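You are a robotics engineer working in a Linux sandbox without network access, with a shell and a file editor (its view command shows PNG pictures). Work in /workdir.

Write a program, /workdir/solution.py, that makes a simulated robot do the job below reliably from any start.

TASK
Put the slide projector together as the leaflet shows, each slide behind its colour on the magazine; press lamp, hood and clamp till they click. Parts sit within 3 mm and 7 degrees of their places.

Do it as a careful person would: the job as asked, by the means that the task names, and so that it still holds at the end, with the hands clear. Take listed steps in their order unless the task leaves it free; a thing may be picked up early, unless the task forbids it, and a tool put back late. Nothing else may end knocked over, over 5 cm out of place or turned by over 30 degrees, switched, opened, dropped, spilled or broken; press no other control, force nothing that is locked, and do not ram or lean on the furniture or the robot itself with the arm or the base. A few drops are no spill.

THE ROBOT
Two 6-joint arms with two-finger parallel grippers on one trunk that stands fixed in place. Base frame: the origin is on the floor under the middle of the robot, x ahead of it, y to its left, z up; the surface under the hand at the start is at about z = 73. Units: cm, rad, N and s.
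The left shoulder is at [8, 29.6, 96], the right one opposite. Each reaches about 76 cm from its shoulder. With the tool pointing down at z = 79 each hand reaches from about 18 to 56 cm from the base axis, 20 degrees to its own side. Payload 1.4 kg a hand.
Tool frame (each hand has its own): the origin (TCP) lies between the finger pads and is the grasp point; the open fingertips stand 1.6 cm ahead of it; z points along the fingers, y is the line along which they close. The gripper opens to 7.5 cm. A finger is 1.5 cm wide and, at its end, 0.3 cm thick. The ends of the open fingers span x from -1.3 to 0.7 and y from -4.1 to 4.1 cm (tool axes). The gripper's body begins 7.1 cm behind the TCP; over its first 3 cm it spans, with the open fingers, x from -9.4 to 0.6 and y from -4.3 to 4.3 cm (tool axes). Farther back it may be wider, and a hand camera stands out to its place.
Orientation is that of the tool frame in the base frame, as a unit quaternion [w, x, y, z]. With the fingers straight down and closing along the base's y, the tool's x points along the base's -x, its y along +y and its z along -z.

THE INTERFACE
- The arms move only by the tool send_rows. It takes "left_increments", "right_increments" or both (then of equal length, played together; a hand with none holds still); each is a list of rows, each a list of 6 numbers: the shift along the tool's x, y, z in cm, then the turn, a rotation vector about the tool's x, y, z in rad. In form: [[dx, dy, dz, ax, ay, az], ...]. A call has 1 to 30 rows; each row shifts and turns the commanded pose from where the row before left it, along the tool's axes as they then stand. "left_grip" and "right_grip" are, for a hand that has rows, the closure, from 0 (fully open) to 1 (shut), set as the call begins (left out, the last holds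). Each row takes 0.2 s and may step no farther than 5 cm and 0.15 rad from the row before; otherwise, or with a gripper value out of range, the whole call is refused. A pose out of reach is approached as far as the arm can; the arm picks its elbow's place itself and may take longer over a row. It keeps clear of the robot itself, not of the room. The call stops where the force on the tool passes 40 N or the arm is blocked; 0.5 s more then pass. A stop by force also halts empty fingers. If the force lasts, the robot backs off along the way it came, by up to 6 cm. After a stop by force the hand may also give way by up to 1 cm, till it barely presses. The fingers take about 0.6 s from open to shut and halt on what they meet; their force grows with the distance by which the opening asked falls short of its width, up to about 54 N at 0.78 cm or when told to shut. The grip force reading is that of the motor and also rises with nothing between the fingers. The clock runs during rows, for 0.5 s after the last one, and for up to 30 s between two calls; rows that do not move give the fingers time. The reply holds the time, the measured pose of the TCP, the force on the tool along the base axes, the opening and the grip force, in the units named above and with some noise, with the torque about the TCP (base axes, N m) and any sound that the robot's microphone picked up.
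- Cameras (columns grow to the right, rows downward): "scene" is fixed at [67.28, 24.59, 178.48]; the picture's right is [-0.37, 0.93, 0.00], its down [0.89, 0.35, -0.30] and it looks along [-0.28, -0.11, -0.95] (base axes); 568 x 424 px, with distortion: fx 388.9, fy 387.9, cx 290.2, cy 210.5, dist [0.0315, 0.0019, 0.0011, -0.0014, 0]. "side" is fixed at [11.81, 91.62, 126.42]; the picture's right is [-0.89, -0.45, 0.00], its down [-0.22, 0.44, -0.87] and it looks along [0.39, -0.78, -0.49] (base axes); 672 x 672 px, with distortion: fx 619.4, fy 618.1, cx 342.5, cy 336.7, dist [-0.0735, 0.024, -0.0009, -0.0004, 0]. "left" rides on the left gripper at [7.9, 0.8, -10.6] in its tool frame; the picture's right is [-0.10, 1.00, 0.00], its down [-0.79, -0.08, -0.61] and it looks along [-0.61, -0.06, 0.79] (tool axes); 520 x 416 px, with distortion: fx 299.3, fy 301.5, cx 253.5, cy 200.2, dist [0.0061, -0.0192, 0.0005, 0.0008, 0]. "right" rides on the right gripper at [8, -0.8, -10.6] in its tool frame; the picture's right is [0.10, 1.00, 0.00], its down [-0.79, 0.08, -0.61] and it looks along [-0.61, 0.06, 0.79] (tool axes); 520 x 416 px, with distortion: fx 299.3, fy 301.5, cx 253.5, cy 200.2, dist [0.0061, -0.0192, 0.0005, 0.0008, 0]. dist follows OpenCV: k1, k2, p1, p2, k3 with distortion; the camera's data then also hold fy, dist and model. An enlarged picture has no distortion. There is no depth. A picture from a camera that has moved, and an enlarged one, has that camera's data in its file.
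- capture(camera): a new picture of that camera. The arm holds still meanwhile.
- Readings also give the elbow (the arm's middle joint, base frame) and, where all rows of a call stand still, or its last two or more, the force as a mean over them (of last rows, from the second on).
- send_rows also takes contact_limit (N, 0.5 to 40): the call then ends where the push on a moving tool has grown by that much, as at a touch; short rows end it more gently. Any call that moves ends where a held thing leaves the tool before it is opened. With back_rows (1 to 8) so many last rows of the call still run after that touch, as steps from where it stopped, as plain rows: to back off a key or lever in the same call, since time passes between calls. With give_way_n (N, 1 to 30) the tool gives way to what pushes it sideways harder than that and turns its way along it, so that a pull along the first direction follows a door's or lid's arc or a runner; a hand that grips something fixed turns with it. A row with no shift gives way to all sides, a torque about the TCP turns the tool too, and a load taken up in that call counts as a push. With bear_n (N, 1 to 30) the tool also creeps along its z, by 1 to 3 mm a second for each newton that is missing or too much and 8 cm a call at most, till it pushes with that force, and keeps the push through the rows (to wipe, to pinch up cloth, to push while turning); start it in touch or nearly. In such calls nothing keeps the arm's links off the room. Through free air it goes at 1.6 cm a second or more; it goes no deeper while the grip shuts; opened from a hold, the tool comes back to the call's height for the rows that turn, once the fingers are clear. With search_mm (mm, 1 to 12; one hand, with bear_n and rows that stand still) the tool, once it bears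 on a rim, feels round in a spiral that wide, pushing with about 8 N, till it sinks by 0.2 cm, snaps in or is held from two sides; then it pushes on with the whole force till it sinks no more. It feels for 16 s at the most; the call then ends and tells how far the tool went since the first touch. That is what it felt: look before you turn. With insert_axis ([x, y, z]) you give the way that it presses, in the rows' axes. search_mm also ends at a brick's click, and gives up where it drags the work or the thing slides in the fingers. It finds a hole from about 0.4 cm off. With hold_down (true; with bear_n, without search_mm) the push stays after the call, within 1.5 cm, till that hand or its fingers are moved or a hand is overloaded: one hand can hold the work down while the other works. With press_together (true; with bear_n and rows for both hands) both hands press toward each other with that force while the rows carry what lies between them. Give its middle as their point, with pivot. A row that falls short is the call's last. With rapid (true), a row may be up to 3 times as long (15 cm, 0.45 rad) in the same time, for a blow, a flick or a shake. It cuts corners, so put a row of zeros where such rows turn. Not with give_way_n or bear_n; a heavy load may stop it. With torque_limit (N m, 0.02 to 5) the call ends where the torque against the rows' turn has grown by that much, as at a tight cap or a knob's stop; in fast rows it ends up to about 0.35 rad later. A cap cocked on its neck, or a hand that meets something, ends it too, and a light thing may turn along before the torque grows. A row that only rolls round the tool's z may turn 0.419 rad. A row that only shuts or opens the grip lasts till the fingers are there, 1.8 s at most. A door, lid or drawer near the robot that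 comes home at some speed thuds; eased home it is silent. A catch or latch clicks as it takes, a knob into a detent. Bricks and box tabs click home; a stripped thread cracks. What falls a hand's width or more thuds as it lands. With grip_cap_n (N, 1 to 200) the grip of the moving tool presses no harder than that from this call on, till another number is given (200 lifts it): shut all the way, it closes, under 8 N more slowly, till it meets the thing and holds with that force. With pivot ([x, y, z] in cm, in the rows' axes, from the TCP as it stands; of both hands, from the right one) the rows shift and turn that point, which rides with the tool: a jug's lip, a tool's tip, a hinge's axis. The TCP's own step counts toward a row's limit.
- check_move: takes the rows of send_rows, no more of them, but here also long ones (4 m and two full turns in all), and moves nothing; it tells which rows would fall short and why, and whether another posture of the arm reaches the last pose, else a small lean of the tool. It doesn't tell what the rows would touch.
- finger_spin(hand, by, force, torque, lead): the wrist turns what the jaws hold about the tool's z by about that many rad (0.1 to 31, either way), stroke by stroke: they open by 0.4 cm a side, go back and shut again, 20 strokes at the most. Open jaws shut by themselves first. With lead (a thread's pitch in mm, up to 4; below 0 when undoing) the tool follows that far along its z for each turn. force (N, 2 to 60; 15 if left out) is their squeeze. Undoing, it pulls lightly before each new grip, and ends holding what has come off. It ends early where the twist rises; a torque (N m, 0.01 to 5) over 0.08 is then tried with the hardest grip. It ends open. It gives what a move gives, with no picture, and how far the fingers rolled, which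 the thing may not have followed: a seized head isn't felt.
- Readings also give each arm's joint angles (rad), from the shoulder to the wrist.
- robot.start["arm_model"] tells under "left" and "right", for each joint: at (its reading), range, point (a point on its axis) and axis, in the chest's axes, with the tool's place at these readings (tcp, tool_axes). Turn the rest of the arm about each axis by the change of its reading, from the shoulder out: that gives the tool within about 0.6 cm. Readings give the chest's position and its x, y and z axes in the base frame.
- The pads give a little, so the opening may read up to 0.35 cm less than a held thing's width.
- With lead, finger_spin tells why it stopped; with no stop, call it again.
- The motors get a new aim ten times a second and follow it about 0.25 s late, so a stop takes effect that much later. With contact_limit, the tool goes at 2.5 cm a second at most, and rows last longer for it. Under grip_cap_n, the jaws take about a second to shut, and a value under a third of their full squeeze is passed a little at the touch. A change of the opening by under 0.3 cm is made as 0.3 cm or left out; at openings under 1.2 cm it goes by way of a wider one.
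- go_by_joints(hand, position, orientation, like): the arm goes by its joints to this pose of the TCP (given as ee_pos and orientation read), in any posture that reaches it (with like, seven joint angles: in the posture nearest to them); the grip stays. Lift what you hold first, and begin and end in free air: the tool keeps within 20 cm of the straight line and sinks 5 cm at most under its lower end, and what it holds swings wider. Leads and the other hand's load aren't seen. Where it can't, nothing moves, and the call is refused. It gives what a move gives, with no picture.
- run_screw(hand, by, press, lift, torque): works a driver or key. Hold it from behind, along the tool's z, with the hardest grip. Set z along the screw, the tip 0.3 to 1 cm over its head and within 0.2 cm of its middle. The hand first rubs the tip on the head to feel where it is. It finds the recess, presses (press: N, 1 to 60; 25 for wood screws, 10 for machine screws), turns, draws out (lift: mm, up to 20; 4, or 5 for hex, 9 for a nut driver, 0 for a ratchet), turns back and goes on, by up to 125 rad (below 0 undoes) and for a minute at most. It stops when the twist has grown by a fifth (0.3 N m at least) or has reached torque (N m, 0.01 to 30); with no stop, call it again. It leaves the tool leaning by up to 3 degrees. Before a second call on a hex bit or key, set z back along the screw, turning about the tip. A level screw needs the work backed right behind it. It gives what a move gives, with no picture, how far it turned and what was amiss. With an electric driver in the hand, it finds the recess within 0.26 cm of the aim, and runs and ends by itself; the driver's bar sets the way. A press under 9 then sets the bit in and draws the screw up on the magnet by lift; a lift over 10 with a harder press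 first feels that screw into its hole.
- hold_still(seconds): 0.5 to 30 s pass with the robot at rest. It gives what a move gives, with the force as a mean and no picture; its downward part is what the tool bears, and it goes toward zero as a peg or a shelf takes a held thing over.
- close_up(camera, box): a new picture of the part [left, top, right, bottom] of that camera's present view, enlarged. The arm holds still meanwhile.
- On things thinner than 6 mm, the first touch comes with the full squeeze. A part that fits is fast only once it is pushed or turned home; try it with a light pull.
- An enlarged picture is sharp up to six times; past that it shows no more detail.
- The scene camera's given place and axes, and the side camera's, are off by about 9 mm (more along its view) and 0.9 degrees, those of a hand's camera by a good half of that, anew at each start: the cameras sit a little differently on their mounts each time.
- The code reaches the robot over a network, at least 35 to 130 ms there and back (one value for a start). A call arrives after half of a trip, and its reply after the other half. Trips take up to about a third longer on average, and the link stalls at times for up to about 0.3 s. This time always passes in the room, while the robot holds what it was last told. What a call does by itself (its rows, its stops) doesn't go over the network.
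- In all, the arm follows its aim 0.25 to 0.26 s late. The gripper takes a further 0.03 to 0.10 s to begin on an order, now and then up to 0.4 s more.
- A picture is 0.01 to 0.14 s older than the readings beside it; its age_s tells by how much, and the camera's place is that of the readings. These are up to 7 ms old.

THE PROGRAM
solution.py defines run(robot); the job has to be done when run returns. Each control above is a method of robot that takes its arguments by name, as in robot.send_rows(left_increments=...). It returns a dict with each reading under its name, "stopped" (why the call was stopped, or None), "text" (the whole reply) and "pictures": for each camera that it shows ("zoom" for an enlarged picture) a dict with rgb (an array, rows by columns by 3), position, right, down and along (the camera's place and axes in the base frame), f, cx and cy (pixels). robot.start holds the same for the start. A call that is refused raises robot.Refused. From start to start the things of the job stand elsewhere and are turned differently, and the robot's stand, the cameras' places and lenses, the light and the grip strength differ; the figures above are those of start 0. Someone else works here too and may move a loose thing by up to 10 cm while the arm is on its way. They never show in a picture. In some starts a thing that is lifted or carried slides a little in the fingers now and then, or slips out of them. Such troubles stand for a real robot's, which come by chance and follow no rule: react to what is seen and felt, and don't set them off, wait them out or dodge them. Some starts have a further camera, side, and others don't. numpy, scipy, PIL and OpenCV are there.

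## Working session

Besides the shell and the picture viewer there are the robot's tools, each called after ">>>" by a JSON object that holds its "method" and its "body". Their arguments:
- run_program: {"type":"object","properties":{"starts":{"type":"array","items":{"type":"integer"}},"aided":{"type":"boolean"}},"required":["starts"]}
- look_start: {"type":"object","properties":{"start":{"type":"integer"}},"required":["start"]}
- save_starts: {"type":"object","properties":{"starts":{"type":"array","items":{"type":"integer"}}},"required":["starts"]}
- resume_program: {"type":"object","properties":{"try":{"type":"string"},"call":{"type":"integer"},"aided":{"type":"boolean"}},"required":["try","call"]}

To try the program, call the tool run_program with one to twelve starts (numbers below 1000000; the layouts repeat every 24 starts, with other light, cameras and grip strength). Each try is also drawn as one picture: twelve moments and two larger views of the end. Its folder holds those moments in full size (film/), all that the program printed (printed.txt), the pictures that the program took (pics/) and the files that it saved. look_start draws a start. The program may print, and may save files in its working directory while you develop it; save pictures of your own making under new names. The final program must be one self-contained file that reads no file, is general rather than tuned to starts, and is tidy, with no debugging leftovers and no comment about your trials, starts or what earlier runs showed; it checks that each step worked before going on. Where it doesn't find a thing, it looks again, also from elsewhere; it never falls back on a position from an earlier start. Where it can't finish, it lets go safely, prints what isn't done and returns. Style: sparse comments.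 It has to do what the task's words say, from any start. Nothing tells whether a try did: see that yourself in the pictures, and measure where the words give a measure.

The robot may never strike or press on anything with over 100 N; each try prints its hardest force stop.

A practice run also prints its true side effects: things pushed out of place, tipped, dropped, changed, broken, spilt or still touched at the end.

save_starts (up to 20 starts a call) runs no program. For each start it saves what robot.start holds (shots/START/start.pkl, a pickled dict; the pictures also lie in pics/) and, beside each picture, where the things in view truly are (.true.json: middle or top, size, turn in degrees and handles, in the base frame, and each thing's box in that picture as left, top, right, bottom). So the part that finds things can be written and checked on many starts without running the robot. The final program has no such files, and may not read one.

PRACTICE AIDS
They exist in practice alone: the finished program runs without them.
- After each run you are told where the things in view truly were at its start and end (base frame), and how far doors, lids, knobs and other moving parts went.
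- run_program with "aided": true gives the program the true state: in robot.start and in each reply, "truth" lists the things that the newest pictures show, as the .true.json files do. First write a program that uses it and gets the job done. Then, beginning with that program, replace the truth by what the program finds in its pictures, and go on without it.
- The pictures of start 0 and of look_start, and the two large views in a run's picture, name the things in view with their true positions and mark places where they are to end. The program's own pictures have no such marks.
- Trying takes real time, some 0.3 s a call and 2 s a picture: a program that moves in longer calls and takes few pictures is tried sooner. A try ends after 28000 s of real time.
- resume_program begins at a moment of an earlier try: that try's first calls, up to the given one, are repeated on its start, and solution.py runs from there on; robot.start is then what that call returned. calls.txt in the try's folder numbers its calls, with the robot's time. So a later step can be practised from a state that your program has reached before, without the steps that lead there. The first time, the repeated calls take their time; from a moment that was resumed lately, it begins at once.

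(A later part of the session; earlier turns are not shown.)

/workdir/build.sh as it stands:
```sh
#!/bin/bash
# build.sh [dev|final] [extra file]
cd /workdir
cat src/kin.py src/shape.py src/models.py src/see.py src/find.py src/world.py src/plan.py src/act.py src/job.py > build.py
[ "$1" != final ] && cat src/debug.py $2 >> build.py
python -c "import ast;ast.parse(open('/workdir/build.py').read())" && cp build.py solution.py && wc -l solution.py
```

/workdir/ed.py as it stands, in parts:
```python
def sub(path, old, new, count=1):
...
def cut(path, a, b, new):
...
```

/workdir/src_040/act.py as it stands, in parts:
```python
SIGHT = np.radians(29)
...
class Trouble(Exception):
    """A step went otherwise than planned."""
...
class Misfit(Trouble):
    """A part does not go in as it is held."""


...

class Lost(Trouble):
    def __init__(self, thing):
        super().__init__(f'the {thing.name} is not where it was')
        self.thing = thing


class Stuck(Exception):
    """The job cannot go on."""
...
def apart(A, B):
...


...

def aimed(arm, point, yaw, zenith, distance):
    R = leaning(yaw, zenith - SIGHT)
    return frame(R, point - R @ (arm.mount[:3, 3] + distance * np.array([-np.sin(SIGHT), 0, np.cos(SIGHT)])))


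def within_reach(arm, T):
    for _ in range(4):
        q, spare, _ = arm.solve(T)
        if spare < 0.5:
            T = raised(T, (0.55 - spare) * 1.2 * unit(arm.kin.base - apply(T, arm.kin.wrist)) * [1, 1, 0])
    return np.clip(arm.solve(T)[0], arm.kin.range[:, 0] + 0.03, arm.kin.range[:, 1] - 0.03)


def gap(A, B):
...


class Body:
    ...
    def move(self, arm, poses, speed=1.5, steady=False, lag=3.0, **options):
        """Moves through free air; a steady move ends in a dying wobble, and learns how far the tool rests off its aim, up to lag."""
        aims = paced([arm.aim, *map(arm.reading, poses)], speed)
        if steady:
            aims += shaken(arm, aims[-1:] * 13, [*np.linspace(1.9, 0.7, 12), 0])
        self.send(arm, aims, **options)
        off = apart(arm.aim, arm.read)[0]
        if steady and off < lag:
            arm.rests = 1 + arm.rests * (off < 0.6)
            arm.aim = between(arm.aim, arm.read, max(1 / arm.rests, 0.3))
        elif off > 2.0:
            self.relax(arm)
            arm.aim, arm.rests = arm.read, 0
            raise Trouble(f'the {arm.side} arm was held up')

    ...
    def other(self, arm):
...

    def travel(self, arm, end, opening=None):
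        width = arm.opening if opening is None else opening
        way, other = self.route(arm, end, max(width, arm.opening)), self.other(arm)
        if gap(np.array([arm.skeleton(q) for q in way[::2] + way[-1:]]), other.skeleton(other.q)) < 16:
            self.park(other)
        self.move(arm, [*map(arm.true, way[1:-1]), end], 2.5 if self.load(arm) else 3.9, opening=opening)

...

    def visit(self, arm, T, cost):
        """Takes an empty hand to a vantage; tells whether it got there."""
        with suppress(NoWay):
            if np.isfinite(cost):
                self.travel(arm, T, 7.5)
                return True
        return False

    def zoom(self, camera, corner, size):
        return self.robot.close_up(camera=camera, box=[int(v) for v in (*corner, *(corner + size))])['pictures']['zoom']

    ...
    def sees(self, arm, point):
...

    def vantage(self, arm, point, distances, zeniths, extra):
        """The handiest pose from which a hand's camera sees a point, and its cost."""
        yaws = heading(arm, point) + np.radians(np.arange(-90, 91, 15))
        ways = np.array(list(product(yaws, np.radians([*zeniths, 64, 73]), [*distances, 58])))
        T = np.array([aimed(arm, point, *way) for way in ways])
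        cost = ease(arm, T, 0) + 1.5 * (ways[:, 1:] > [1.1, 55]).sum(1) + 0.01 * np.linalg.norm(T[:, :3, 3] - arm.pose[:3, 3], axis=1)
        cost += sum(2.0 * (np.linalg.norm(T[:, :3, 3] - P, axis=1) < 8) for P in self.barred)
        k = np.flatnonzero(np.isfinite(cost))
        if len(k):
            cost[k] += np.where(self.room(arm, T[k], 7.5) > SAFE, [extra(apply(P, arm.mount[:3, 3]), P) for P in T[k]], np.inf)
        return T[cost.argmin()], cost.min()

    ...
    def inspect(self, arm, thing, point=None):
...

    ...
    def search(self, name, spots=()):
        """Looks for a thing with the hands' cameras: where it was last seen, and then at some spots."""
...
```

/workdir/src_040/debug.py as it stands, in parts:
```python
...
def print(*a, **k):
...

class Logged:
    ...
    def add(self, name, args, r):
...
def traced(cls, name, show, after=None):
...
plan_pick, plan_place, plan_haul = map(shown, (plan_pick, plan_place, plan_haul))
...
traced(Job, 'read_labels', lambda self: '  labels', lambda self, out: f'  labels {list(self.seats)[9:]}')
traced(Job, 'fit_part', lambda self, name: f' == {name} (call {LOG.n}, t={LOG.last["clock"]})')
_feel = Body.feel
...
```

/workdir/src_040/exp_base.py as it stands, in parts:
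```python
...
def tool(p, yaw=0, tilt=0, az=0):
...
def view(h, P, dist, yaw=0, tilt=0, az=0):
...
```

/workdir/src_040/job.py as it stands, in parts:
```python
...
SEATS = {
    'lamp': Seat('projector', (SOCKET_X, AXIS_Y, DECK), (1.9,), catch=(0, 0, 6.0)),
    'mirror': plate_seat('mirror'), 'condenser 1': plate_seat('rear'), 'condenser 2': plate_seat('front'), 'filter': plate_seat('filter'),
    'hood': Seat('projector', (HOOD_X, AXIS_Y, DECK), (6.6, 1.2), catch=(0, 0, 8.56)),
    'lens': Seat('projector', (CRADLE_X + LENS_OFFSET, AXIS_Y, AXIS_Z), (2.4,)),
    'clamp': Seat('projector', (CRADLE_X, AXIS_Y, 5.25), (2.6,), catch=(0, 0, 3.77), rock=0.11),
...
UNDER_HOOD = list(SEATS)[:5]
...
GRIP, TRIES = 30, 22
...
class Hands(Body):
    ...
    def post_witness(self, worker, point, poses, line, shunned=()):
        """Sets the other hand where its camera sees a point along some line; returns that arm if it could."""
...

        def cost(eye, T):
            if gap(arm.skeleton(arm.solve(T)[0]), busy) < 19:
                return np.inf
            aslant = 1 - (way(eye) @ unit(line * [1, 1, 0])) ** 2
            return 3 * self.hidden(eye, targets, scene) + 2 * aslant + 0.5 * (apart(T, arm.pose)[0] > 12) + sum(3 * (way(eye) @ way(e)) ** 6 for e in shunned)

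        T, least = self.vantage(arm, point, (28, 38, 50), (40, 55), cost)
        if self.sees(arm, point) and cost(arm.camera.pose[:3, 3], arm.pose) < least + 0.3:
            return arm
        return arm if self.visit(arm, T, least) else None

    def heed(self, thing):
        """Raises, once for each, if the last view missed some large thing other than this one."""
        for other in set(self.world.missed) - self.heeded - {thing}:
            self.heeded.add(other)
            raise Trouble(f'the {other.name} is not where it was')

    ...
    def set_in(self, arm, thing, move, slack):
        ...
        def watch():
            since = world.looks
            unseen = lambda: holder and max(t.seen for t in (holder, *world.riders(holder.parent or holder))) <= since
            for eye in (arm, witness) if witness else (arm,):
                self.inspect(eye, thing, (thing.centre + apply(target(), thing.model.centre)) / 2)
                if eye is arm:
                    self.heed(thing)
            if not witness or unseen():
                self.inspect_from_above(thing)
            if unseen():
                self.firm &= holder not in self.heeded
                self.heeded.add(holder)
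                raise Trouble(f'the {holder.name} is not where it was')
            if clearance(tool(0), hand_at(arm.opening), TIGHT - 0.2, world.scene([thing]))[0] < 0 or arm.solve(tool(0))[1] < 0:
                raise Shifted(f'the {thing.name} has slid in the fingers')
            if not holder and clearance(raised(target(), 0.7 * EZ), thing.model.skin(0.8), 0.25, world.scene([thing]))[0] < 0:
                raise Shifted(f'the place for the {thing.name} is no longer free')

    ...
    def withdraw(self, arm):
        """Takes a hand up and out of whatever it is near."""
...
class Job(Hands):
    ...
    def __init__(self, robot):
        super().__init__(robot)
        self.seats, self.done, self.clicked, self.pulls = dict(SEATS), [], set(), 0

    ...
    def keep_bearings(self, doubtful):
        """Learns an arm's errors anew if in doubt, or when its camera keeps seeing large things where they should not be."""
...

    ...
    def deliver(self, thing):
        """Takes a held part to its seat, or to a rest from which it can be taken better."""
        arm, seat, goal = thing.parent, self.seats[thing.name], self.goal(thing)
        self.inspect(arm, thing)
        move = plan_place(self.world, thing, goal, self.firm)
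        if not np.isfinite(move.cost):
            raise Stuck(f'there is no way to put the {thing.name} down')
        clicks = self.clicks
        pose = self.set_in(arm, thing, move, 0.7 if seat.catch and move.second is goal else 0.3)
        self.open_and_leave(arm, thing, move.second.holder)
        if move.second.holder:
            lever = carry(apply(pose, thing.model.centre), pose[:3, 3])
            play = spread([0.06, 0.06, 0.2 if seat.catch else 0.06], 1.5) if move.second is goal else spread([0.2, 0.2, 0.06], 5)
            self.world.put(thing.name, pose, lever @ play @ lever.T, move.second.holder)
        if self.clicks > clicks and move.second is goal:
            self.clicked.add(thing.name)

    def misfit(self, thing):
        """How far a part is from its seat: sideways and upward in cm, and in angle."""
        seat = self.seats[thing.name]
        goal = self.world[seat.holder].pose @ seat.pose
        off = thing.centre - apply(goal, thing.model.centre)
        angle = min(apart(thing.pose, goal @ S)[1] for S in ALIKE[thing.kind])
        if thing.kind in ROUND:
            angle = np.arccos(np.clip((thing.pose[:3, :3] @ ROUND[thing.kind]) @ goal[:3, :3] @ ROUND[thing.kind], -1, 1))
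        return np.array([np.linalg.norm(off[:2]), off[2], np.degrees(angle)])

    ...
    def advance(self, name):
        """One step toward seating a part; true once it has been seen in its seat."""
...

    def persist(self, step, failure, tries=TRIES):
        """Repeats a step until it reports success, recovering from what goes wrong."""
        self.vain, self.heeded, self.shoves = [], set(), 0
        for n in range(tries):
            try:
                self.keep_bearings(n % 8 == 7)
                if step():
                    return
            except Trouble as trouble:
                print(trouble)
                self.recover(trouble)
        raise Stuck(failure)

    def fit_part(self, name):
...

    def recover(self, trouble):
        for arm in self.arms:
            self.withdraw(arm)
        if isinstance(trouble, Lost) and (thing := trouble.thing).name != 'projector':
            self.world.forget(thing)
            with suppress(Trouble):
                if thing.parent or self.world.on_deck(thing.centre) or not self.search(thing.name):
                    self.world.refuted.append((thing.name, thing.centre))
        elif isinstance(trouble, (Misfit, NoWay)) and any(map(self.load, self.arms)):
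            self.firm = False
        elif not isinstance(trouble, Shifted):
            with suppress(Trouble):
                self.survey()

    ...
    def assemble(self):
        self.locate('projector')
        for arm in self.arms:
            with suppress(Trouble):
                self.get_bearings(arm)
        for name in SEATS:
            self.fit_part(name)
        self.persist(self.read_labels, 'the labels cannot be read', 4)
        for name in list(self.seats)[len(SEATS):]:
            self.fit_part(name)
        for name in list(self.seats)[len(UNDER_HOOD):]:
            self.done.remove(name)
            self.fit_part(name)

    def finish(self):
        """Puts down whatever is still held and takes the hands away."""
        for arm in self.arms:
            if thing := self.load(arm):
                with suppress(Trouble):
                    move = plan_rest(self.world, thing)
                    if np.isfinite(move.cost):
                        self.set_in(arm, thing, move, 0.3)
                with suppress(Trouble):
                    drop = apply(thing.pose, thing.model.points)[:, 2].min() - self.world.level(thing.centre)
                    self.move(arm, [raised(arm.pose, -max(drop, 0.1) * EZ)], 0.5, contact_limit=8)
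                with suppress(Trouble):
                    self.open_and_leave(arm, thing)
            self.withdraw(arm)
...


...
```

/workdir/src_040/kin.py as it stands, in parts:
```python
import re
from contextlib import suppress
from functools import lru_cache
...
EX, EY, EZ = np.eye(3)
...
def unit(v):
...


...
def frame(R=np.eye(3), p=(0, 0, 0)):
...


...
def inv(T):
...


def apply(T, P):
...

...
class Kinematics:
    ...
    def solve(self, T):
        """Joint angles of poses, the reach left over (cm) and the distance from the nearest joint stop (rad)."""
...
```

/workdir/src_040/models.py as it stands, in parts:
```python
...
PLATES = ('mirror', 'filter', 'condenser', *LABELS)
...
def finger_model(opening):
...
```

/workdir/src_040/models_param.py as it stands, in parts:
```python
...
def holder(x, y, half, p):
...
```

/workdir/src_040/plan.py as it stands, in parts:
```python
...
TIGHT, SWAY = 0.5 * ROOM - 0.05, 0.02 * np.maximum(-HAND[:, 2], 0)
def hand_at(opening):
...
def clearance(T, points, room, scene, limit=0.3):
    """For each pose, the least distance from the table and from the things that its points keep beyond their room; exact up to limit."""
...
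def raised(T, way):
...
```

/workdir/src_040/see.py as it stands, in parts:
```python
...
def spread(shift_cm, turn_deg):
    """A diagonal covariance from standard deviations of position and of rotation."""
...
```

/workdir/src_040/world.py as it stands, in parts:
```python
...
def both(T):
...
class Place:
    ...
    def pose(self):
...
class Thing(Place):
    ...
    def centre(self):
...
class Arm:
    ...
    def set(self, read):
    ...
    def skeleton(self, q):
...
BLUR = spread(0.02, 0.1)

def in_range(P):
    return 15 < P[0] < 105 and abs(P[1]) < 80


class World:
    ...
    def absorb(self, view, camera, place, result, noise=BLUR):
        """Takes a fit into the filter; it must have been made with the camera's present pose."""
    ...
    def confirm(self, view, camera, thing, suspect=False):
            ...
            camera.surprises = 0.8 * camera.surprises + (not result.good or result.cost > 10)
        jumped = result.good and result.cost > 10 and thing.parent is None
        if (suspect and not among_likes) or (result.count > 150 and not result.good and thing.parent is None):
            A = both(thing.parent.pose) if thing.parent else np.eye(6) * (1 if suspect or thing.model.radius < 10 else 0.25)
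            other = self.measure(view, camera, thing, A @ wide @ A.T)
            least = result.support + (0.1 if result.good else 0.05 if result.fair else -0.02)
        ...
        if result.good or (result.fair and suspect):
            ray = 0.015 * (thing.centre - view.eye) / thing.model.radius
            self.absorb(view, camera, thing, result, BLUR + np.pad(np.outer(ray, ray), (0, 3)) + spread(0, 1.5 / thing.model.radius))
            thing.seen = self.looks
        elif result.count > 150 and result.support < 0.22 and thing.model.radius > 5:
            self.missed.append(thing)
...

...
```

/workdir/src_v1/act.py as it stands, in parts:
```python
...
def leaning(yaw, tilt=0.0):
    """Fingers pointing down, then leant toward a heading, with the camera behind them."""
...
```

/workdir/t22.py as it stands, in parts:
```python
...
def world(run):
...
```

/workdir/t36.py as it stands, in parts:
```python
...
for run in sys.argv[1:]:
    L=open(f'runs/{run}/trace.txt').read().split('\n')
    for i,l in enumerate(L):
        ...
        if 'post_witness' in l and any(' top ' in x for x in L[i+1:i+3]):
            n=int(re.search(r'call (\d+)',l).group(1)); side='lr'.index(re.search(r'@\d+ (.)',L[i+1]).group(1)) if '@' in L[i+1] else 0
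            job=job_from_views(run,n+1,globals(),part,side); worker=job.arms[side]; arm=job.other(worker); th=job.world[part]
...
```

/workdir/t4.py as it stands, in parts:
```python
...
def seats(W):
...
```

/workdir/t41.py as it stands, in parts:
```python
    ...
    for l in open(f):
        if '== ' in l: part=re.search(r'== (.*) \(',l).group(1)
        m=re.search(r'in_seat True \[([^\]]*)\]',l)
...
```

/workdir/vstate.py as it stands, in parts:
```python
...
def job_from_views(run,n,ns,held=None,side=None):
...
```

View /workdir/v/a.png

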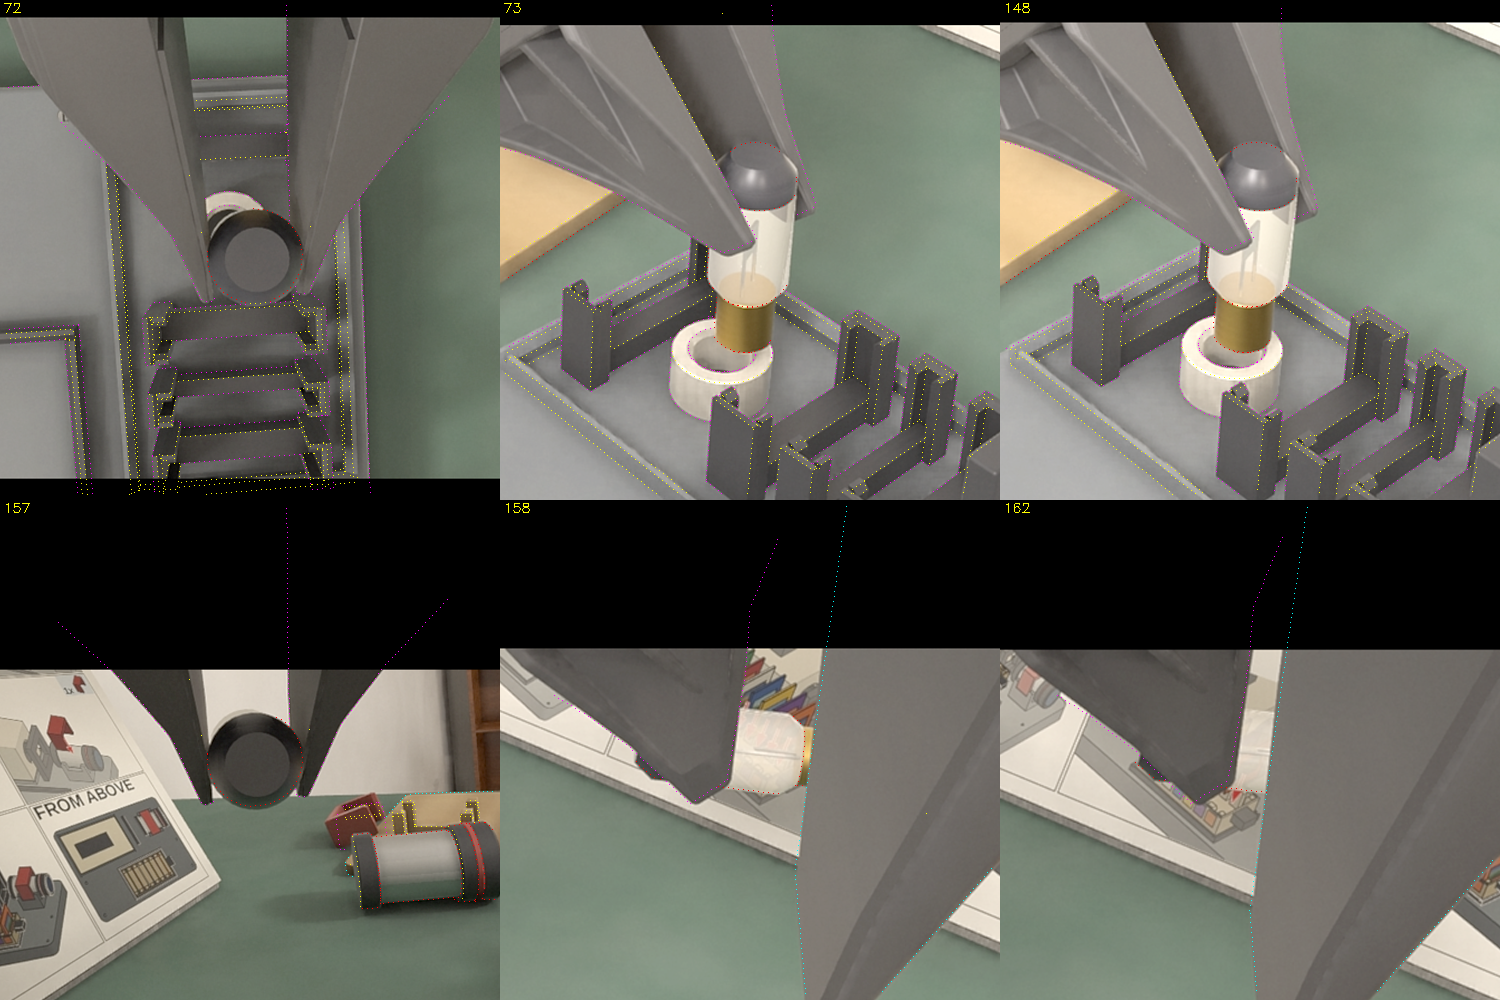

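```bash
cd /workdir && grep -n "^def in_hand" -A26 src/plan.py; grep -n "lamp\|SOCKET" src/models.py | cut -c1-260; awk '/#64 /,/#78 /' runs/040_start145/trace.txt | grep " #" | cut -c1-110
```

```text
454:def in_hand(world, thing, more=None):
455-    """A station that allows only the present hold, which comes first among its grasps."""
456-    arm, start = thing.parent, Station(thing.kind, [thing.pose])
457-    parts = [Grasps([inv(thing.local)], [arm.width], [0]), *([more] if more else [])]
458-    start.grasps = Grasps(*[np.concatenate([getattr(g, k) for g in parts]) for k in ('poses', 'widths', 'costs')])
459-    start.cost = np.full((2, len(start.grasps.poses)), np.inf)
460-    start.cost[world.arms.index(arm), 0] = 0
461-    return start
462-
463-
464-def plan_rest(world, thing):
465-    """The easiest place to put a held part down."""
466-    a, start, scene = world.arms.index(thing.parent), in_hand(world, thing), world.scene([thing])
467-    moves = [Move(a, 0, start, s, s.rate(world.arms, scene, start.grasps, (), TIGHT - 0.1).cost[a, 0]) for s in rests(world, thing, scene)]
468-    return min(moves, key=lambda move: move.cost, default=Move(a, 0, start, start, np.inf))
469-
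470-
471-def plan_place(world, thing, goal, firm):
472-    """Where to take a part as it now lies in the hand; straight to the goal only if the hold is firm."""
473-    start, scene = in_hand(world, thing, grasps_of(thing.kind)), world.scene([thing])
474-    goal.rate(world.arms, scene, start.grasps, (), TIGHT).cost[:, 0] += 0 if firm else np.inf
475-    move = connect(world, thing, start, goal, scene, TIGHT)
476-    return move if np.isfinite(move.cost) else plan_rest(world, thing)
477-
478-
479-# Where the hands work on the projector: the line along which they close, their points, and their most lean.
480-WORK = {'filter': (EX, [(-11, AXIS_Y, 9), (-0.6, AXIS_Y, 9)], 40), 'hood': (EY, [(HOOD_X, AXIS_Y, 12), (HOOD_X, AXIS_Y, 17)], 24),
16:SOCKET_X, HOOD_X, GATE_X, CRADLE_X, WELL = -8.1, -5.7, 2.6, 8.4, (1.0, -4.8)
52:    out += [disc(1.41, DECK, 'china', 2, (SOCKET_X, y), 1.4), disc(0.95, 4.4, 'glass', 2, (SOCKET_X, y))]
85:def lamp_model():
91:def clamp_model():
126:    'lamp': lamp_model(), 'clamp': clamp_model(), 'condenser': plate_model(0.39, 'dark', BULGE),
    #64 t=148.4 l n=6 [46.97, 18.69, 84.06] F[0.6, -0.2, -0.2] op=2.11/28.8 
    #65 t=152.2 l n=16 [46.9, 18.64, 82.66] F[1.3, 0.7, -0.5] op=2.11/28.8 
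    #68 t=156.2 l n=14 [46.91, 18.56, 82.96] F[0.0, 0.5, -1.0] op=2.11/29.6 
    #69 t=160.0 l n=16 [47.1, 18.39, 82.22] F[-0.8, -0.6, 1.6] op=2.11/29.2 
    #70 t=163.8 l n=16 [47.04, 18.53, 82.17] F[0.5, -0.1, 5.0] op=2.11/28.8 
    #71 t=168.0 l n=18 [46.74, 18.55, 82.71] F[-0.5, 0.1, -0.2] op=2.11/28.8 
    #74 t=171.9 l n=14 [46.89, 18.51, 82.78] F[-0.9, 0.6, -0.4] op=2.11/29.0 
    #75 t=175.4 l n=14 [46.85, 18.6, 82.63] F[-0.3, -0.5, 0.7] op=2.11/28.8 
    #76 t=179.0 l n=15 [47.24, 18.41, 82.25] F[0.0, -0.1, 3.4] op=2.11/28.5 
    #77 t=182.8 l n=16 [47.05, 18.56, 82.16] F[0.5, -0.6, 3.2] op=2.11/28.6 
    #78 t=186.8 l n=17 [46.88, 18.58, 82.81] F[0.3, -0.4, -1.3] op=2.11/28.4 
```

```bash
cd /workdir
for r in 040_start167:purple 039_start143:white; do d=${r%:*}; p=${r#*:}; awk "/== $p/,/does not go in/" runs/$d/trace.txt | sed 's/optics tr[^;]*;//; s/slide tra[^;]*;//; s/hood[^;]*;//; s/condenser[^;]*;//g; s/  */ /g; s/ t=[0-9.]* / /; s/op=[^ ]*//' | cut -c1-150 | grep -v "^ #" | head -36; echo; done
```

```text
 == purple (call 659, t=1424.8)
 in_seat False [40.18 -2.59 72.09] [13.67 38.75 0.53]
 plan_pick R g=1188 w=5.00 cost=2.40 skew=0 tilts 45>45 0.3s
 approach (call 659)
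 plan_pick R g=1188 w=5.00 cost=2.40 skew=0 tilts 45>45 0.2s
 @661 l *purple? 0.56/27/c1 d=0.03,1.3
 plan_pick R g=1188 w=5.00 cost=1.87 skew=0 tilts 45>45 0.2s
 close_on (call 661)
 @663 r projector 0.58/264/c1 d=0.11,0.2; *purple 0.73/245/c1 d=0.03,1.2
 @670 r projector 0.61/143/c17 d=1.49,0.5; *purple 0.72/253/c0 d=0.04,1.1
 plan_place R g=0 w=4.93 cost=0.34 skew=0 tilts 0>46 0.1s
 set_in (call 670)
 post_witness (call 672)
 @674 r projector 0.52/226/c12 d=1.41,0.5; magazine 0.71/121/c11 d=0.62,0.5; *purple 0.74/260/c0 d=0.01,0.3
 @675 l magazine 0.63/634/c1 d=0.21,0.2; projector 0.66/143/c0 d=0.01,0.1; *purple 0.78/117/c0 d=0.03,0.3
 @678 r projector 0.62/276/c0 d=0.06,0.1; magazine 0.61/290/c1 d=0.01,0.0; *purple 0.74/256/c0 d=0.00,0.1
 @679 l magazine 0.63/541/c0 d=0.01,0.0; projector 0.58/239/c0 d=0.02,0.0; *purple 0.64/105/c0 d=0.02,0.2
 feel left [0.56 0.48 1.43]
 bear [ 0.3 0.36 -0.07] [ 0.8 -0.7 0.2]
 @683 r projector 0.60/282/c0 d=0.06,0.1; magazine 0.61/274/c1 d=0.02,0.0; *purple 0.74/256/c0 d=0.00,0.1
 @684 l magazine 0.62/548/c0 d=0.01,0.0; projector 0.58/245/c0 d=0.01,0.0; *purple 0.62/104/c0 d=0.00,0.1
 feel left [0.5 0.53 1.42]
 bear [ 0.43 0.31 -0.12] [ 0.8 -0.7 0.1]
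 @691 r projector 0.61/280/c0 d=0.03,0.0; magazine 0.62/290/c1 d=0.01,0.0; *purple 0.74/258/c0 d=0.02,0.6
 @692 l magazine 0.62/546/c0 d=0.01,0.0; projector 0.57/244/c0 d=0.01,0.0; *purple 0.64/105/c0 d=0.04,0.7
 post_witness (call 692)
 @693 r projector 0.63/276/c0 d=0.01,0.0; magazine 0.61/292/c1 d=0.01,0.0; *purple 0.74/257/c0 d=0.00,0.2
 @694 l magazine 0.62/558/c0 d=0.00,0.0; projector 0.57/238/c0 d=0.00,0.0; *purple 0.65/107/c0 d=0.00,0.1
 feel left [0.49 0.42 1.43]
 bear [ 0.27 0.33 -0.1 ] [ 0.8 -0.8 0.2]
 @698 r projector 0.62/279/c0 d=0.02,0.0; magazine 0.60/291/c1 d=0.01,0.0; *purple 0.74/252/c0 d=0.00,0.1
 @699 l magazine 0.62/557/c0 d=0.00,0.0; projector 0.59/237/c0 d=0.01,0.0; *purple 0.64/104/c0 d=0.00,0.0
 feel left [0.5 0.39 1.44]
 bear [ 0.26 0.23 -0.08] [ 0.5 -0.3 0.2]
 @703 r projector 0.64/277/c0 d=0.08,0.1; magazine 0.62/279/c1 d=0.02,0.0; *purple 0.74/256/c0 d=0.00,0.1
 @704 l magazine 0.62/549/c0 d=0.01,0.0; projector 0.62/243/c0 d=0.01,0.0; *purple 0.62/102/c0 d=0.00,0.1

 == white (call 517, t=1112.6)
 in_seat False [44.71 -2.62 72.84] [14.44 41.78 0.42]
 plan_pick R g=1190 w=5.00 cost=2.95 skew=0 tilts 52>52 0.3s
 approach (call 517)
 plan_pick R g=1190 w=5.00 cost=2.95 skew=0 tilts 52>52 0.1s
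 @520 r *white 0.73/209/c0 d=0.02,0.8
 plan_pick R g=1190 w=5.00 cost=2.43 skew=0 tilts 53>52 0.1s
 close_on (call 520)
 @523 r projector 0.56/191/c2 d=0.17,0.2; *white 0.71/247/c1 d=0.03,0.4
 @529 r projector 0.67/128/c11 d=1.12,1.4; *white 0.67/244/c0 d=0.08,1.1
 plan_place R g=0 w=4.91 cost=0.90 skew=0 tilts 0>52 0.1s
 set_in (call 529)
 post_witness (call 531)
 @533 r projector 0.65/159/c1 d=0.07,0.0; magazine 0.66/26/c4 d=0.11,0.3; *white 0.74/241/c1 d=0.06,1.4
 @534 l magazine 0.63/821/c2 d=0.34,0.2; projector 0.60/144/c2 d=0.06,0.2; *white 0.63/127/c0 d=0.03,0.7
 @537 r magazine 0.60/600/c2 d=0.20,0.3; projector 0.54/214/c1 d=0.04,0.1; *white 0.71/246/c0 d=0.01,0.1
 @538 l magazine 0.62/665/c1 d=0.01,0.0; projector 0.60/273/c1 d=0.02,0.0; *white 0.74/115/c2 d=0.02,0.6
 feel left [0.54 0.46 1.38]
 bear [ 0.26 0.36 -0.06] [ 0.7 -0.6 0.4]
 @545 r magazine 0.60/622/c1 d=0.07,0.1; projector 0.55/204/c0 d=0.01,0.0; *white 0.69/243/c1 d=0.01,0.1
 @546 l magazine 0.62/678/c1 d=0.02,0.0; projector 0.59/272/c1 d=0.01,0.0; *white 0.76/114/c1 d=0.03,0.2
 feel left [0.42 0.33 1.4 ]
 bear [ 0.26 0.35 -0.14] [ 0.5 -0.7 0.2]
 @553 r magazine 0.60/635/c1 d=0.07,0.1; projector 0.53/215/c1 d=0.03,0.1; *white 0.72/241/c0 d=0.09,0.9
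 @554 l magazine 0.63/674/c0 d=0.01,0.0; projector 0.60/273/c0 d=0.01,0.0; *white 0.75/115/c1 d=0.09,1.0
 post_witness (call 554)
 @555 r magazine 0.61/633/c1 d=0.01,0.0; projector 0.55/215/c0 d=0.01,0.0; *white 0.70/243/c1 d=0.01,0.2
 @556 l magazine 0.63/680/c0 d=0.00,0.0; projector 0.59/274/c0 d=0.01,0.0; *white 0.75/114/c0 d=0.01,0.2
 feel left [0.56 0.41 1.38]
 bear [ 0.18 0.28 -0.13] [ 0.3 -0.4 0.3]
 @562 r magazine 0.61/613/c1 d=0.08,0.1; projector 0.54/206/c0 d=0.02,0.0; *white 0.70/243/c1 d=0.01,0.1
 @563 l magazine 0.63/674/c0 d=0.01,0.0; projector 0.57/269/c0 d=0.01,0.0; *white 0.76/113/c0 d=0.02,0.1
 feel left [0.53 0.51 1.47]
 bear [ 0.25 0.36 -0.12] [ 0.7 -0.7 0.4]
 @568 r magazine 0.62/610/c1 d=0.07,0.1; projector 0.54/204/c0 d=0.01,0.0; *white 0.69/243/c1 d=0.00,0.1
 @569 l magazine 0.62/682/c0 d=0.02,0.0; projector 0.57/269/c0 d=0.01,0.0; *white 0.75/115/c0 d=0.01,0.1
```

```bash
cd /workdir && export OMP_NUM_THREADS=1 OPENBLAS_NUM_THREADS=1; head -14 src/kin.py; cat resume.py | head -50; cat > p1.py <<'E'
from ed import *
A,J,W='src/act.py','src/job.py','src/world.py'
cut(A,'def aimed(','def within_reach','''def aimed(arm, point, yaw, zenith, distance, pan):
    """A tool pose whose camera sees a point ahead of the fingers, off to one side if it is panned."""
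    R = leaning(yaw + pan, zenith - SIGHT + abs(pan) / 4)
    return frame(R, point - R @ arm.mount[:3, 3] - distance * leaning(yaw, zenith)[:, 2])


''')
sub(A,"[*distances, 58])))","[*distances, 58], pans)))")
sub(A,"def vantage(self, arm, point, distances, zeniths, extra):","def vantage(self, arm, point, distances, zeniths, extra, pans=(0,)):")
sub(A,"1.5 * (ways[:, 1:] > [1.1, 55]).sum(1)","(np.abs(ways[:, 1:]) > [1.1, 55, 0]) @ [1.5, 1.5, 0.3]")
sub(A,'''        off = apart(arm.aim, arm.read)[0]
        if steady and off < lag:''','''        off = np.inf if steady and np.linalg.norm(arm.force) > 8.5 else apart(arm.aim, arm.read)[0]
        if steady and off < lag:''')
sub(A,"raise Trouble(f'the {arm.side} arm was held up')","raise Misfit(f'the {arm.side} arm was held up')")
sub(A,'"""A part does not go in as it is held."""','"""A hand, or a part as it is held, does not get past something."""')
cut(J,"        def cost(eye, T):\n            if gap(arm.skeleton","    def heed",'''        def cost(eye, T):
            path = np.linspace(arm.solve(T)[0], arm.q, 5, False)
            near = gap(arm.skeleton(path[0]), busy)
            if near < 15 or any(gap(arm.skeleton(q), busy[0]) < 14 for q in path[1:]):
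                return np.inf
            hidden, aslant = self.hidden(eye, targets, [(finger_model(7.5), T), *scene]), 1 - (way(eye) @ unit(line * [1, 1, 0])) ** 2
            return 3 * hidden + 2 * aslant + 0.3 * max(19 - near, 0) + 0.5 * (apart(T, arm.pose)[0] > 12) + sum(3 * (way(eye) @ way(e)) ** 6 for e in shunned)

        T, least = self.vantage(arm, point, (28, 38, 50), (40, 55), cost, (0, 0.5, -0.5))
        if self.sees(arm, point) and cost(arm.camera.pose[:3, 3], arm.pose) < least + 0.3:
            return arm
        return arm if self.visit(arm, T, least, 0) else None

''')
sub(A,'''    def travel(self, arm, end, opening=None):
''','''    def travel(self, arm, end, opening=None, berth=16):
        """Goes to a pose over all that is in the way; the other arm is parked if it would come nearer than the berth."""
''')
sub(A,"other.skeleton(other.q)) < 16:","other.skeleton(other.q)) < berth:")
sub(A,"def visit(self, arm, T, cost):","def visit(self, arm, T, cost, berth=16):")
sub(A,"self.travel(arm, T, 7.5)","self.travel(arm, T, 7.5, berth)")
sub(J,'''        arm, seat, goal = thing.parent, self.seats[thing.name], self.goal(thing)
        self.inspect(arm, thing)
''','''        self.inspect(thing.parent, thing)
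        arm, seat, goal = thing.parent, self.seats[thing.name], self.goal(thing)
''')
sub(J,"if clearance(tool(0), hand_at(arm.opening), TIGHT - 0.2","if clearance(tool(0.2), hand_at(arm.opening), TIGHT - 0.2")
# state machine
sub(A,'''class Lost(Trouble):
    def __init__(self, thing):
        super().__init__(f'the {thing.name} is not where it was')
        self.thing = thing
''','''class Missed(Trouble):
    """A view taken for another purpose does not show a thing where it should."""

    def __init__(self, thing):
        super().__init__(f'the {thing.name} is not where it was')
        self.thing = thing


class Lost(Missed):
    """A thing that was looked for is not there."""
''')
sub(J,"raise Trouble(f'the {other.name} is not where it was')","raise Missed(other)")
sub(J,"raise Trouble(f'the {holder.name} is not where it was')","raise Missed(holder)")
sub(J,'''                return True
            plan = lambda bias: plan_pick(''','''                return True
            for load in filter(None, map(self.load, self.arms)):
                self.firm = False
                self.deliver(load)
            plan = lambda bias: plan_pick(''')
cut(J,"    def persist(","    def recover(",'''    def attempt(self, step, doubtful=False):
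        """Takes a step and recovers from what goes wrong; tells whether the step reported success."""
        try:
            self.keep_bearings(doubtful)
            return step()
        except Trouble as trouble:
            print(trouble)
            self.recover(trouble)
            return False

    def fit_parts(self):
        """Fits, in the leaflet's order, each part that has not been seen in its seat or has been missed there since."""
        tries = Counter()
        while name := next((name for name in self.seats if name not in self.done), None):
            if not tries[name]:
                self.vain, self.heeded, self.shoves = [], set(), 0
            tries[name] += 1
            if tries[name] > TRIES:
                raise Stuck(f'the {name} could not be fitted')
            if self.attempt(lambda: self.advance(name), tries[name] % 8 == 0):
                self.done.add(name)

''')
sub(J,'''            self.withdraw(arm)
        if isinstance(trouble, Lost)''','''            self.withdraw(arm)
        if isinstance(trouble, Missed):
            self.done.discard(trouble.thing.name)
        if isinstance(trouble, Lost)''')
sub(J,"dict(SEATS), [], set(), 0","dict(SEATS), set(), set(), 0")
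cut(J,"        for name in SEATS:\n            self.fit_part(name)","    def finish",'''        self.fit_parts()
        if not any(self.attempt(self.read_labels) for _ in range(4)):
            raise Stuck('the labels cannot be read')
        self.fit_parts()
        for name in list(self.seats)[len(UNDER_HOOD):]:
            self.done.remove(name)
            self.fit_parts()

''')
sub(J,"How far a part is from its seat: sideways and upward in cm","How far a part is from its seat: sideways and in height in cm")
sub(J,"np.linalg.norm(off[:2]), off[2],","np.linalg.norm(off[:2]), abs(off[2]),")
sub('src/kin.py',"from contextlib","from collections import Counter\nfrom contextlib")
sub('src/debug.py','''traced(Job, 'fit_part', lambda self, name: f' == {name} (call {LOG.n}, t={LOG.last["clock"]})')''',
'''def _new_part(self, name):
    before, self.part = getattr(self, 'part', None), name
    return f' == {name} (call {LOG.n}, t={LOG.last["clock"]})' * (before != name)
traced(Job, 'advance', _new_part)
traced(Job, 'post_witness', lambda *a: '', lambda self, out, *a: '  witness ok' if out else 'NO WITNESS')''')
# world
sub(W,"        jumped = result.good and result.cost > 10 and thing.parent is None\n","""        jumped = result.good and result.cost > 10 and thing.parent is None
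        if jumped and not suspect and thing.model.radius > 10 and result.count < 200:
            return result
""")
sub(W,'''            ray = 0.015 * (thing.centre - view.eye) / thing.model.radius
            self.absorb(view, camera, thing, result, BLUR + np.pad(np.outer(ray, ray), (0, 3)) + spread(0, 1.5 / thing.model.radius))
''','''            self.absorb(view, camera, thing, result, blur(view.eye, thing))
''')
sub(W,"elif result.count > 150 and result.support < 0.22 and","elif result.count > 150 and result.support < (0.31 if result.count > 300 else 0.22) and")
sub(W,'''def in_range(P):''','''def blur(eye, thing):
    """What a fit leaves open: distance and angles of small things, and the place in its own plane of a held plate seen edge-on."""
    ray, A = 0.015 * (thing.centre - eye) / thing.model.radius, both(thing.pose)
    edge_on = thing.kind in PLATES and isinstance(thing.parent, Arm) and abs(unit(ray) @ thing.pose[:3, 0]) < 0.2
    return BLUR + np.pad(np.outer(ray, ray), (0, 3)) + spread(0, 1.5 / thing.model.radius) + edge_on * A @ spread([0, 3, 3], [60, 0, 0]) @ A.T


def in_range(P):''')
E
python p1.py && ./build.sh dev && python chk.py
```

```text
import re
from contextlib import suppress
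from functools import lru_cache
from itertools import islice, product

import numpy as np
from scipy.spatial import ConvexHull
from scipy.spatial.transform import Rotation as Rot

EX, EY, EZ = np.eye(3)
TOP = 73.0


def unit(v):
# python resume.py RUN n [bodyfile]: builds a dev solution that goes on from call n of RUN with the beliefs of that moment; the body defines go(self)
import sys, os, pickle, base64, zlib, subprocess, numpy as np
def dump(job):
    W = job.world; key = {W.overhead: 'overhead', **{a: a.side for a in W.arms}, **{a.camera: a.side + ' cam' for a in W.arms}, **{t: t.name for t in W.things.values()}}
    return dict(cov=W.filter.cov, blocks={key[o]: k for o, k in W.filter.blocks.items() if o in key}, overhead=W.overhead.local, outline=W.outline, looks=W.looks,
                arms=[dict(error=a.error, aim=a.aim, rests=a.rests, width=a.width, read=a.read, opening=a.opening, cam=a.camera.local) for a in W.arms],
                things=[(t.name, t.local, key.get(t.parent), t.seen) for t in W.things.values()], done=job.done, clicked=job.clicked, pulls=job.pulls)
LOAD = '''
def load_state(job, S):
    W = job.world; W.filter.cov, W.overhead.local, W.outline, W.looks = S['cov'], S['overhead'], S['outline'], S['looks']
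    for a, d in zip(W.arms, S['arms']):
        a.error, a.aim, a.rests, a.width, a.opening, a.camera.local = d['error'], d['aim'], d['rests'], d['width'], d['opening'], d['cam']; a.set(d['read'])
    W.things = {n: Thing(n, T) for n, T, _, _ in S['things']}
    key = {'overhead': W.overhead, **{a.side: a for a in W.arms}, **{a.side + ' cam': a.camera for a in W.arms}, **W.things}
    for n, _, p, s in S['things']: W[n].parent, W[n].seen = key.get(p), s
    W.filter.blocks = {key[n]: k for n, k in S['blocks'].items()}
    job.done, job.clicked, job.pulls = S['done'], S['clicked'], S['pulls']
    return job
'''
def state(run, n):
    f = f'/workdir/runs/{run}/state{n}.pkl'
    if not os.path.exists(f):
        from replay import replay
        from dev import loadlog
        ns, job = replay(f'/workdir/runs/{run}', n); S = dump(job); S['start'] = loadlog(f'/workdir/runs/{run}')[0][2]
        for c, p in S['start']['pictures'].items(): p['rgb'] = np.zeros(job.robot.start['pictures'][c]['rgb'].shape, np.uint8)
        pickle.dump(S, open(f, 'wb'))
    return pickle.load(open(f, 'rb'))
def job_at(run, n, ns):
    S = state(run, n); exec(LOAD, ns)
    return ns['load_state'](ns['Job'](type('R', (), {'start': S['start']})), S)
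if __name__ == '__main__':
    run, n = sys.argv[1], int(sys.argv[2]); S = state(run, n)
    body = open(sys.argv[3]).read() if len(sys.argv) > 3 else 'def go(self):\n    self.fit_part(next(n for n in SEATS if n not in self.done))\n'
    open('x.py', 'w').write(f'''
import base64, zlib
S = pickle.loads(zlib.decompress(base64.b64decode({base64.b64encode(zlib.compress(pickle.dumps(S)))!r})))
{LOAD}
{body}
_init = Job.__init__
def init(self, robot):
    robot.start = S['start']; robot.last = {{'clock': 0}}; _init(self, robot); load_state(self, S)
Job.__init__, Job.assemble = init, go
''')
    subprocess.run(['./build.sh', 'dev', 'x.py'])
2731 solution.py
undefined set()
unused {'__getitem__', '__getattr__'}
```

```bash
cd /workdir && export OMP_NUM_THREADS=1 OPENBLAS_NUM_THREADS=1; sed -i "s/job.done, job.clicked, job.pulls = S\['done'\]/job.done, job.clicked, job.pulls = set(S['done'])/; s/self.fit_part(next(n for n in SEATS if n not in self.done))/self.fit_parts()/" resume.py; cat > t42.py <<'E'
from lib import *
from vstate import *
import re,time
for run in sys.argv[1:]:
    run=run.split('/')[-1]
    L=open(f'runs/{run}/trace.txt').read().split('\n')
    for i,l in enumerate(L):
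        if '== ' in l: part=re.search(r'== (.*) \(',l).group(1)
        if 'post_witness' in l and any(' top ' in x for x in L[i+1:i+3]):
            n=int(re.search(r'call (\d+)',l).group(1)); side='lr'.index(re.search(r'@\d+ (.)',L[i+1]).group(1)) if '@' in L[i+1] else 0
            job=job_from_views(run,n+1,globals(),part,side); worker=job.arms[side]; arm=job.other(worker); th=job.world[part]
            point=th.centre*[1,1,0]+[0,0,81.5]; poses=[worker.pose,raised(worker.pose,(79-th.centre[2])*EZ)]
            busy=np.array([worker.skeleton(q) for q in [worker.q,*worker.solve(np.array(poses))[0]]])
            def visit(arm,T,cost,b):
                eye=apply(T,arm.mount[:3,3]); Q=apply(inv(T@arm.mount),point)
                print(run[4:],part,n,arm.side[0],point[:2].round(0),'cost %.1f gap %.0f'%(cost,gap(arm.skeleton(arm.solve(T)[0]),busy)),'eye',eye.round(0),'uv',(Q[:2]/Q[2]).round(2),'along %.2f'%abs(unit(point-eye)@worker.pose[:3,1]),'%.1fs'%(time.time()-t))
            job.visit=visit; t=time.time()
            job.post_witness(worker,point,poses,worker.pose[:3,1])
E
python t42.py runs/039_* runs/040_*
```

```text
start121 green 596 l [37. 14.] cost 3.7 gap 18 eye [ 36.  45. 103.] uv [-0.41 -0.31] along 0.80 0.6s
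start121 white 654 l [36. 11.] cost 2.9 gap 17 eye [ 37.  42. 103.] uv [-0.41 -0.31] along 0.81 0.1s
start121 blue 681 l [36.  9.] cost 3.1 gap 16 eye [ 38.  40. 103.] uv [-0.41 -0.31] along 0.82 0.1s
start121 yellow 707 l [36.  8.] cost 3.0 gap 16 eye [ 39.  39. 103.] uv [-0.41 -0.31] along 0.82 0.3s
start123 magazine 449 l [41.  7.] cost 3.6 gap 19 eye [ 20.  30. 103.] uv [ 0.5 -0.4] along 0.55 0.2s
start123 green 476 l [41. 13.] cost 2.3 gap 19 eye [ 39.  44. 103.] uv [-0.41 -0.31] along 0.82 0.1s
start123 white 533 l [41. 10.] cost 2.5 gap 18 eye [ 41.  41. 103.] uv [-0.41 -0.31] along 0.83 0.1s
start131 lens 276 l [36.  4.] cost 4.7 gap 15 eye [ 26.  33. 103.] uv [ 0.05 -0.16] along 0.76 0.3s
start131 magazine 348 l [44. 11.] cost 1.5 gap 19 eye [ 42.  42. 103.] uv [-0.41 -0.31] along 0.81 0.1s
start131 white 443 l [46. 11.] cost 2.1 gap 19 eye [ 16.  16. 103.] uv [-0.41 -0.31] along 0.82 0.2s
start134 lamp 51 r [42.  2.] cost 2.8 gap 19 eye [ 29. -37. 110.] uv [ 0.41 -0.31] along 0.48 0.3s
start138 white 658 l [40. 15.] cost 2.2 gap 19 eye [ 36.  46. 103.] uv [-0.41 -0.31] along 0.81 0.1s
start140 clamp 346 l [40. -2.] cost 2.2 gap 18 eye [ 39.  29. 103.] uv [-0.41 -0.31] along 0.72 0.1s
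start145 green 584 l [38. 15.] cost 3.0 gap 18 eye [ 35.  46. 103.] uv [-0.41 -0.31] along 0.81 0.1s
start145 white 645 l [37. 12.] cost 2.8 gap 17 eye [ 37.  43. 103.] uv [-0.41 -0.31] along 0.82 0.1s
start145 blue 675 l [37. 11.] cost 3.0 gap 16 eye [ 38.  42. 103.] uv [-0.41 -0.31] along 0.82 0.1s
start157 lamp 74 r [40. -1.] cost 3.0 gap 19 eye [ 45. -32. 103.] uv [ 0.41 -0.31] along 0.75 0.1s
start157 mirror 116 r [37. -2.] cost 4.0 gap 16 eye [ 35. -34. 103.] uv [-0.05 -0.16] along 0.74 0.1s
start158 lamp 57 r [42.  2.] cost 2.8 gap 17 eye [ 40. -29. 103.] uv [ 0.41 -0.31] along 0.64 0.1s
start162 white 582 l [40. 16.] cost 2.2 gap 20 eye [ 36.  47. 103.] uv [-0.41 -0.31] along 0.81 0.1s
start165 green 424 l [40.  4.] cost 2.6 gap 17 eye [ 36.  35. 103.] uv [ 0.05 -0.16] along 0.81 0.1s
start165 green 441 l [39.  5.] cost 2.4 gap 18 eye [ 35.  35. 103.] uv [ 0.05 -0.16] along 0.82 0.1s
start165 green 480 l [40.  5.] cost 2.5 gap 17 eye [ 36.  35. 103.] uv [ 0.05 -0.16] along 0.81 0.1s
start165 green 569 l [41.  5.] cost 2.3 gap 20 eye [ 44.  36. 103.] uv [-0.41 -0.31] along 0.82 0.1s
start165 red 597 l [41.  4.] cost 3.3 gap 16 eye [ 37.  35. 103.] uv [ 0.05 -0.16] along 0.78 0.1s
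start165 white 624 l [41.  2.] cost 2.6 gap 17 eye [ 37.  33. 103.] uv [ 0.05 -0.16] along 0.78 0.1s
start165 blue 651 l [41.  1.] cost 3.3 gap 17 eye [ 38.  32. 103.] uv [ 0.05 -0.16] along 0.79 0.1s
start165 yellow 680 l [41. -0.] cost 3.4 gap 17 eye [ 39.  31. 103.] uv [ 0.05 -0.16] along 0.79 0.1s
start165 purple 707 l [40. -2.] cost 3.3 gap 17 eye [ 39.  29. 103.] uv [ 0.05 -0.16] along 0.79 0.2s
```

```bash
cd /workdir && cp -r src src_041
```

```text
(no output)
```

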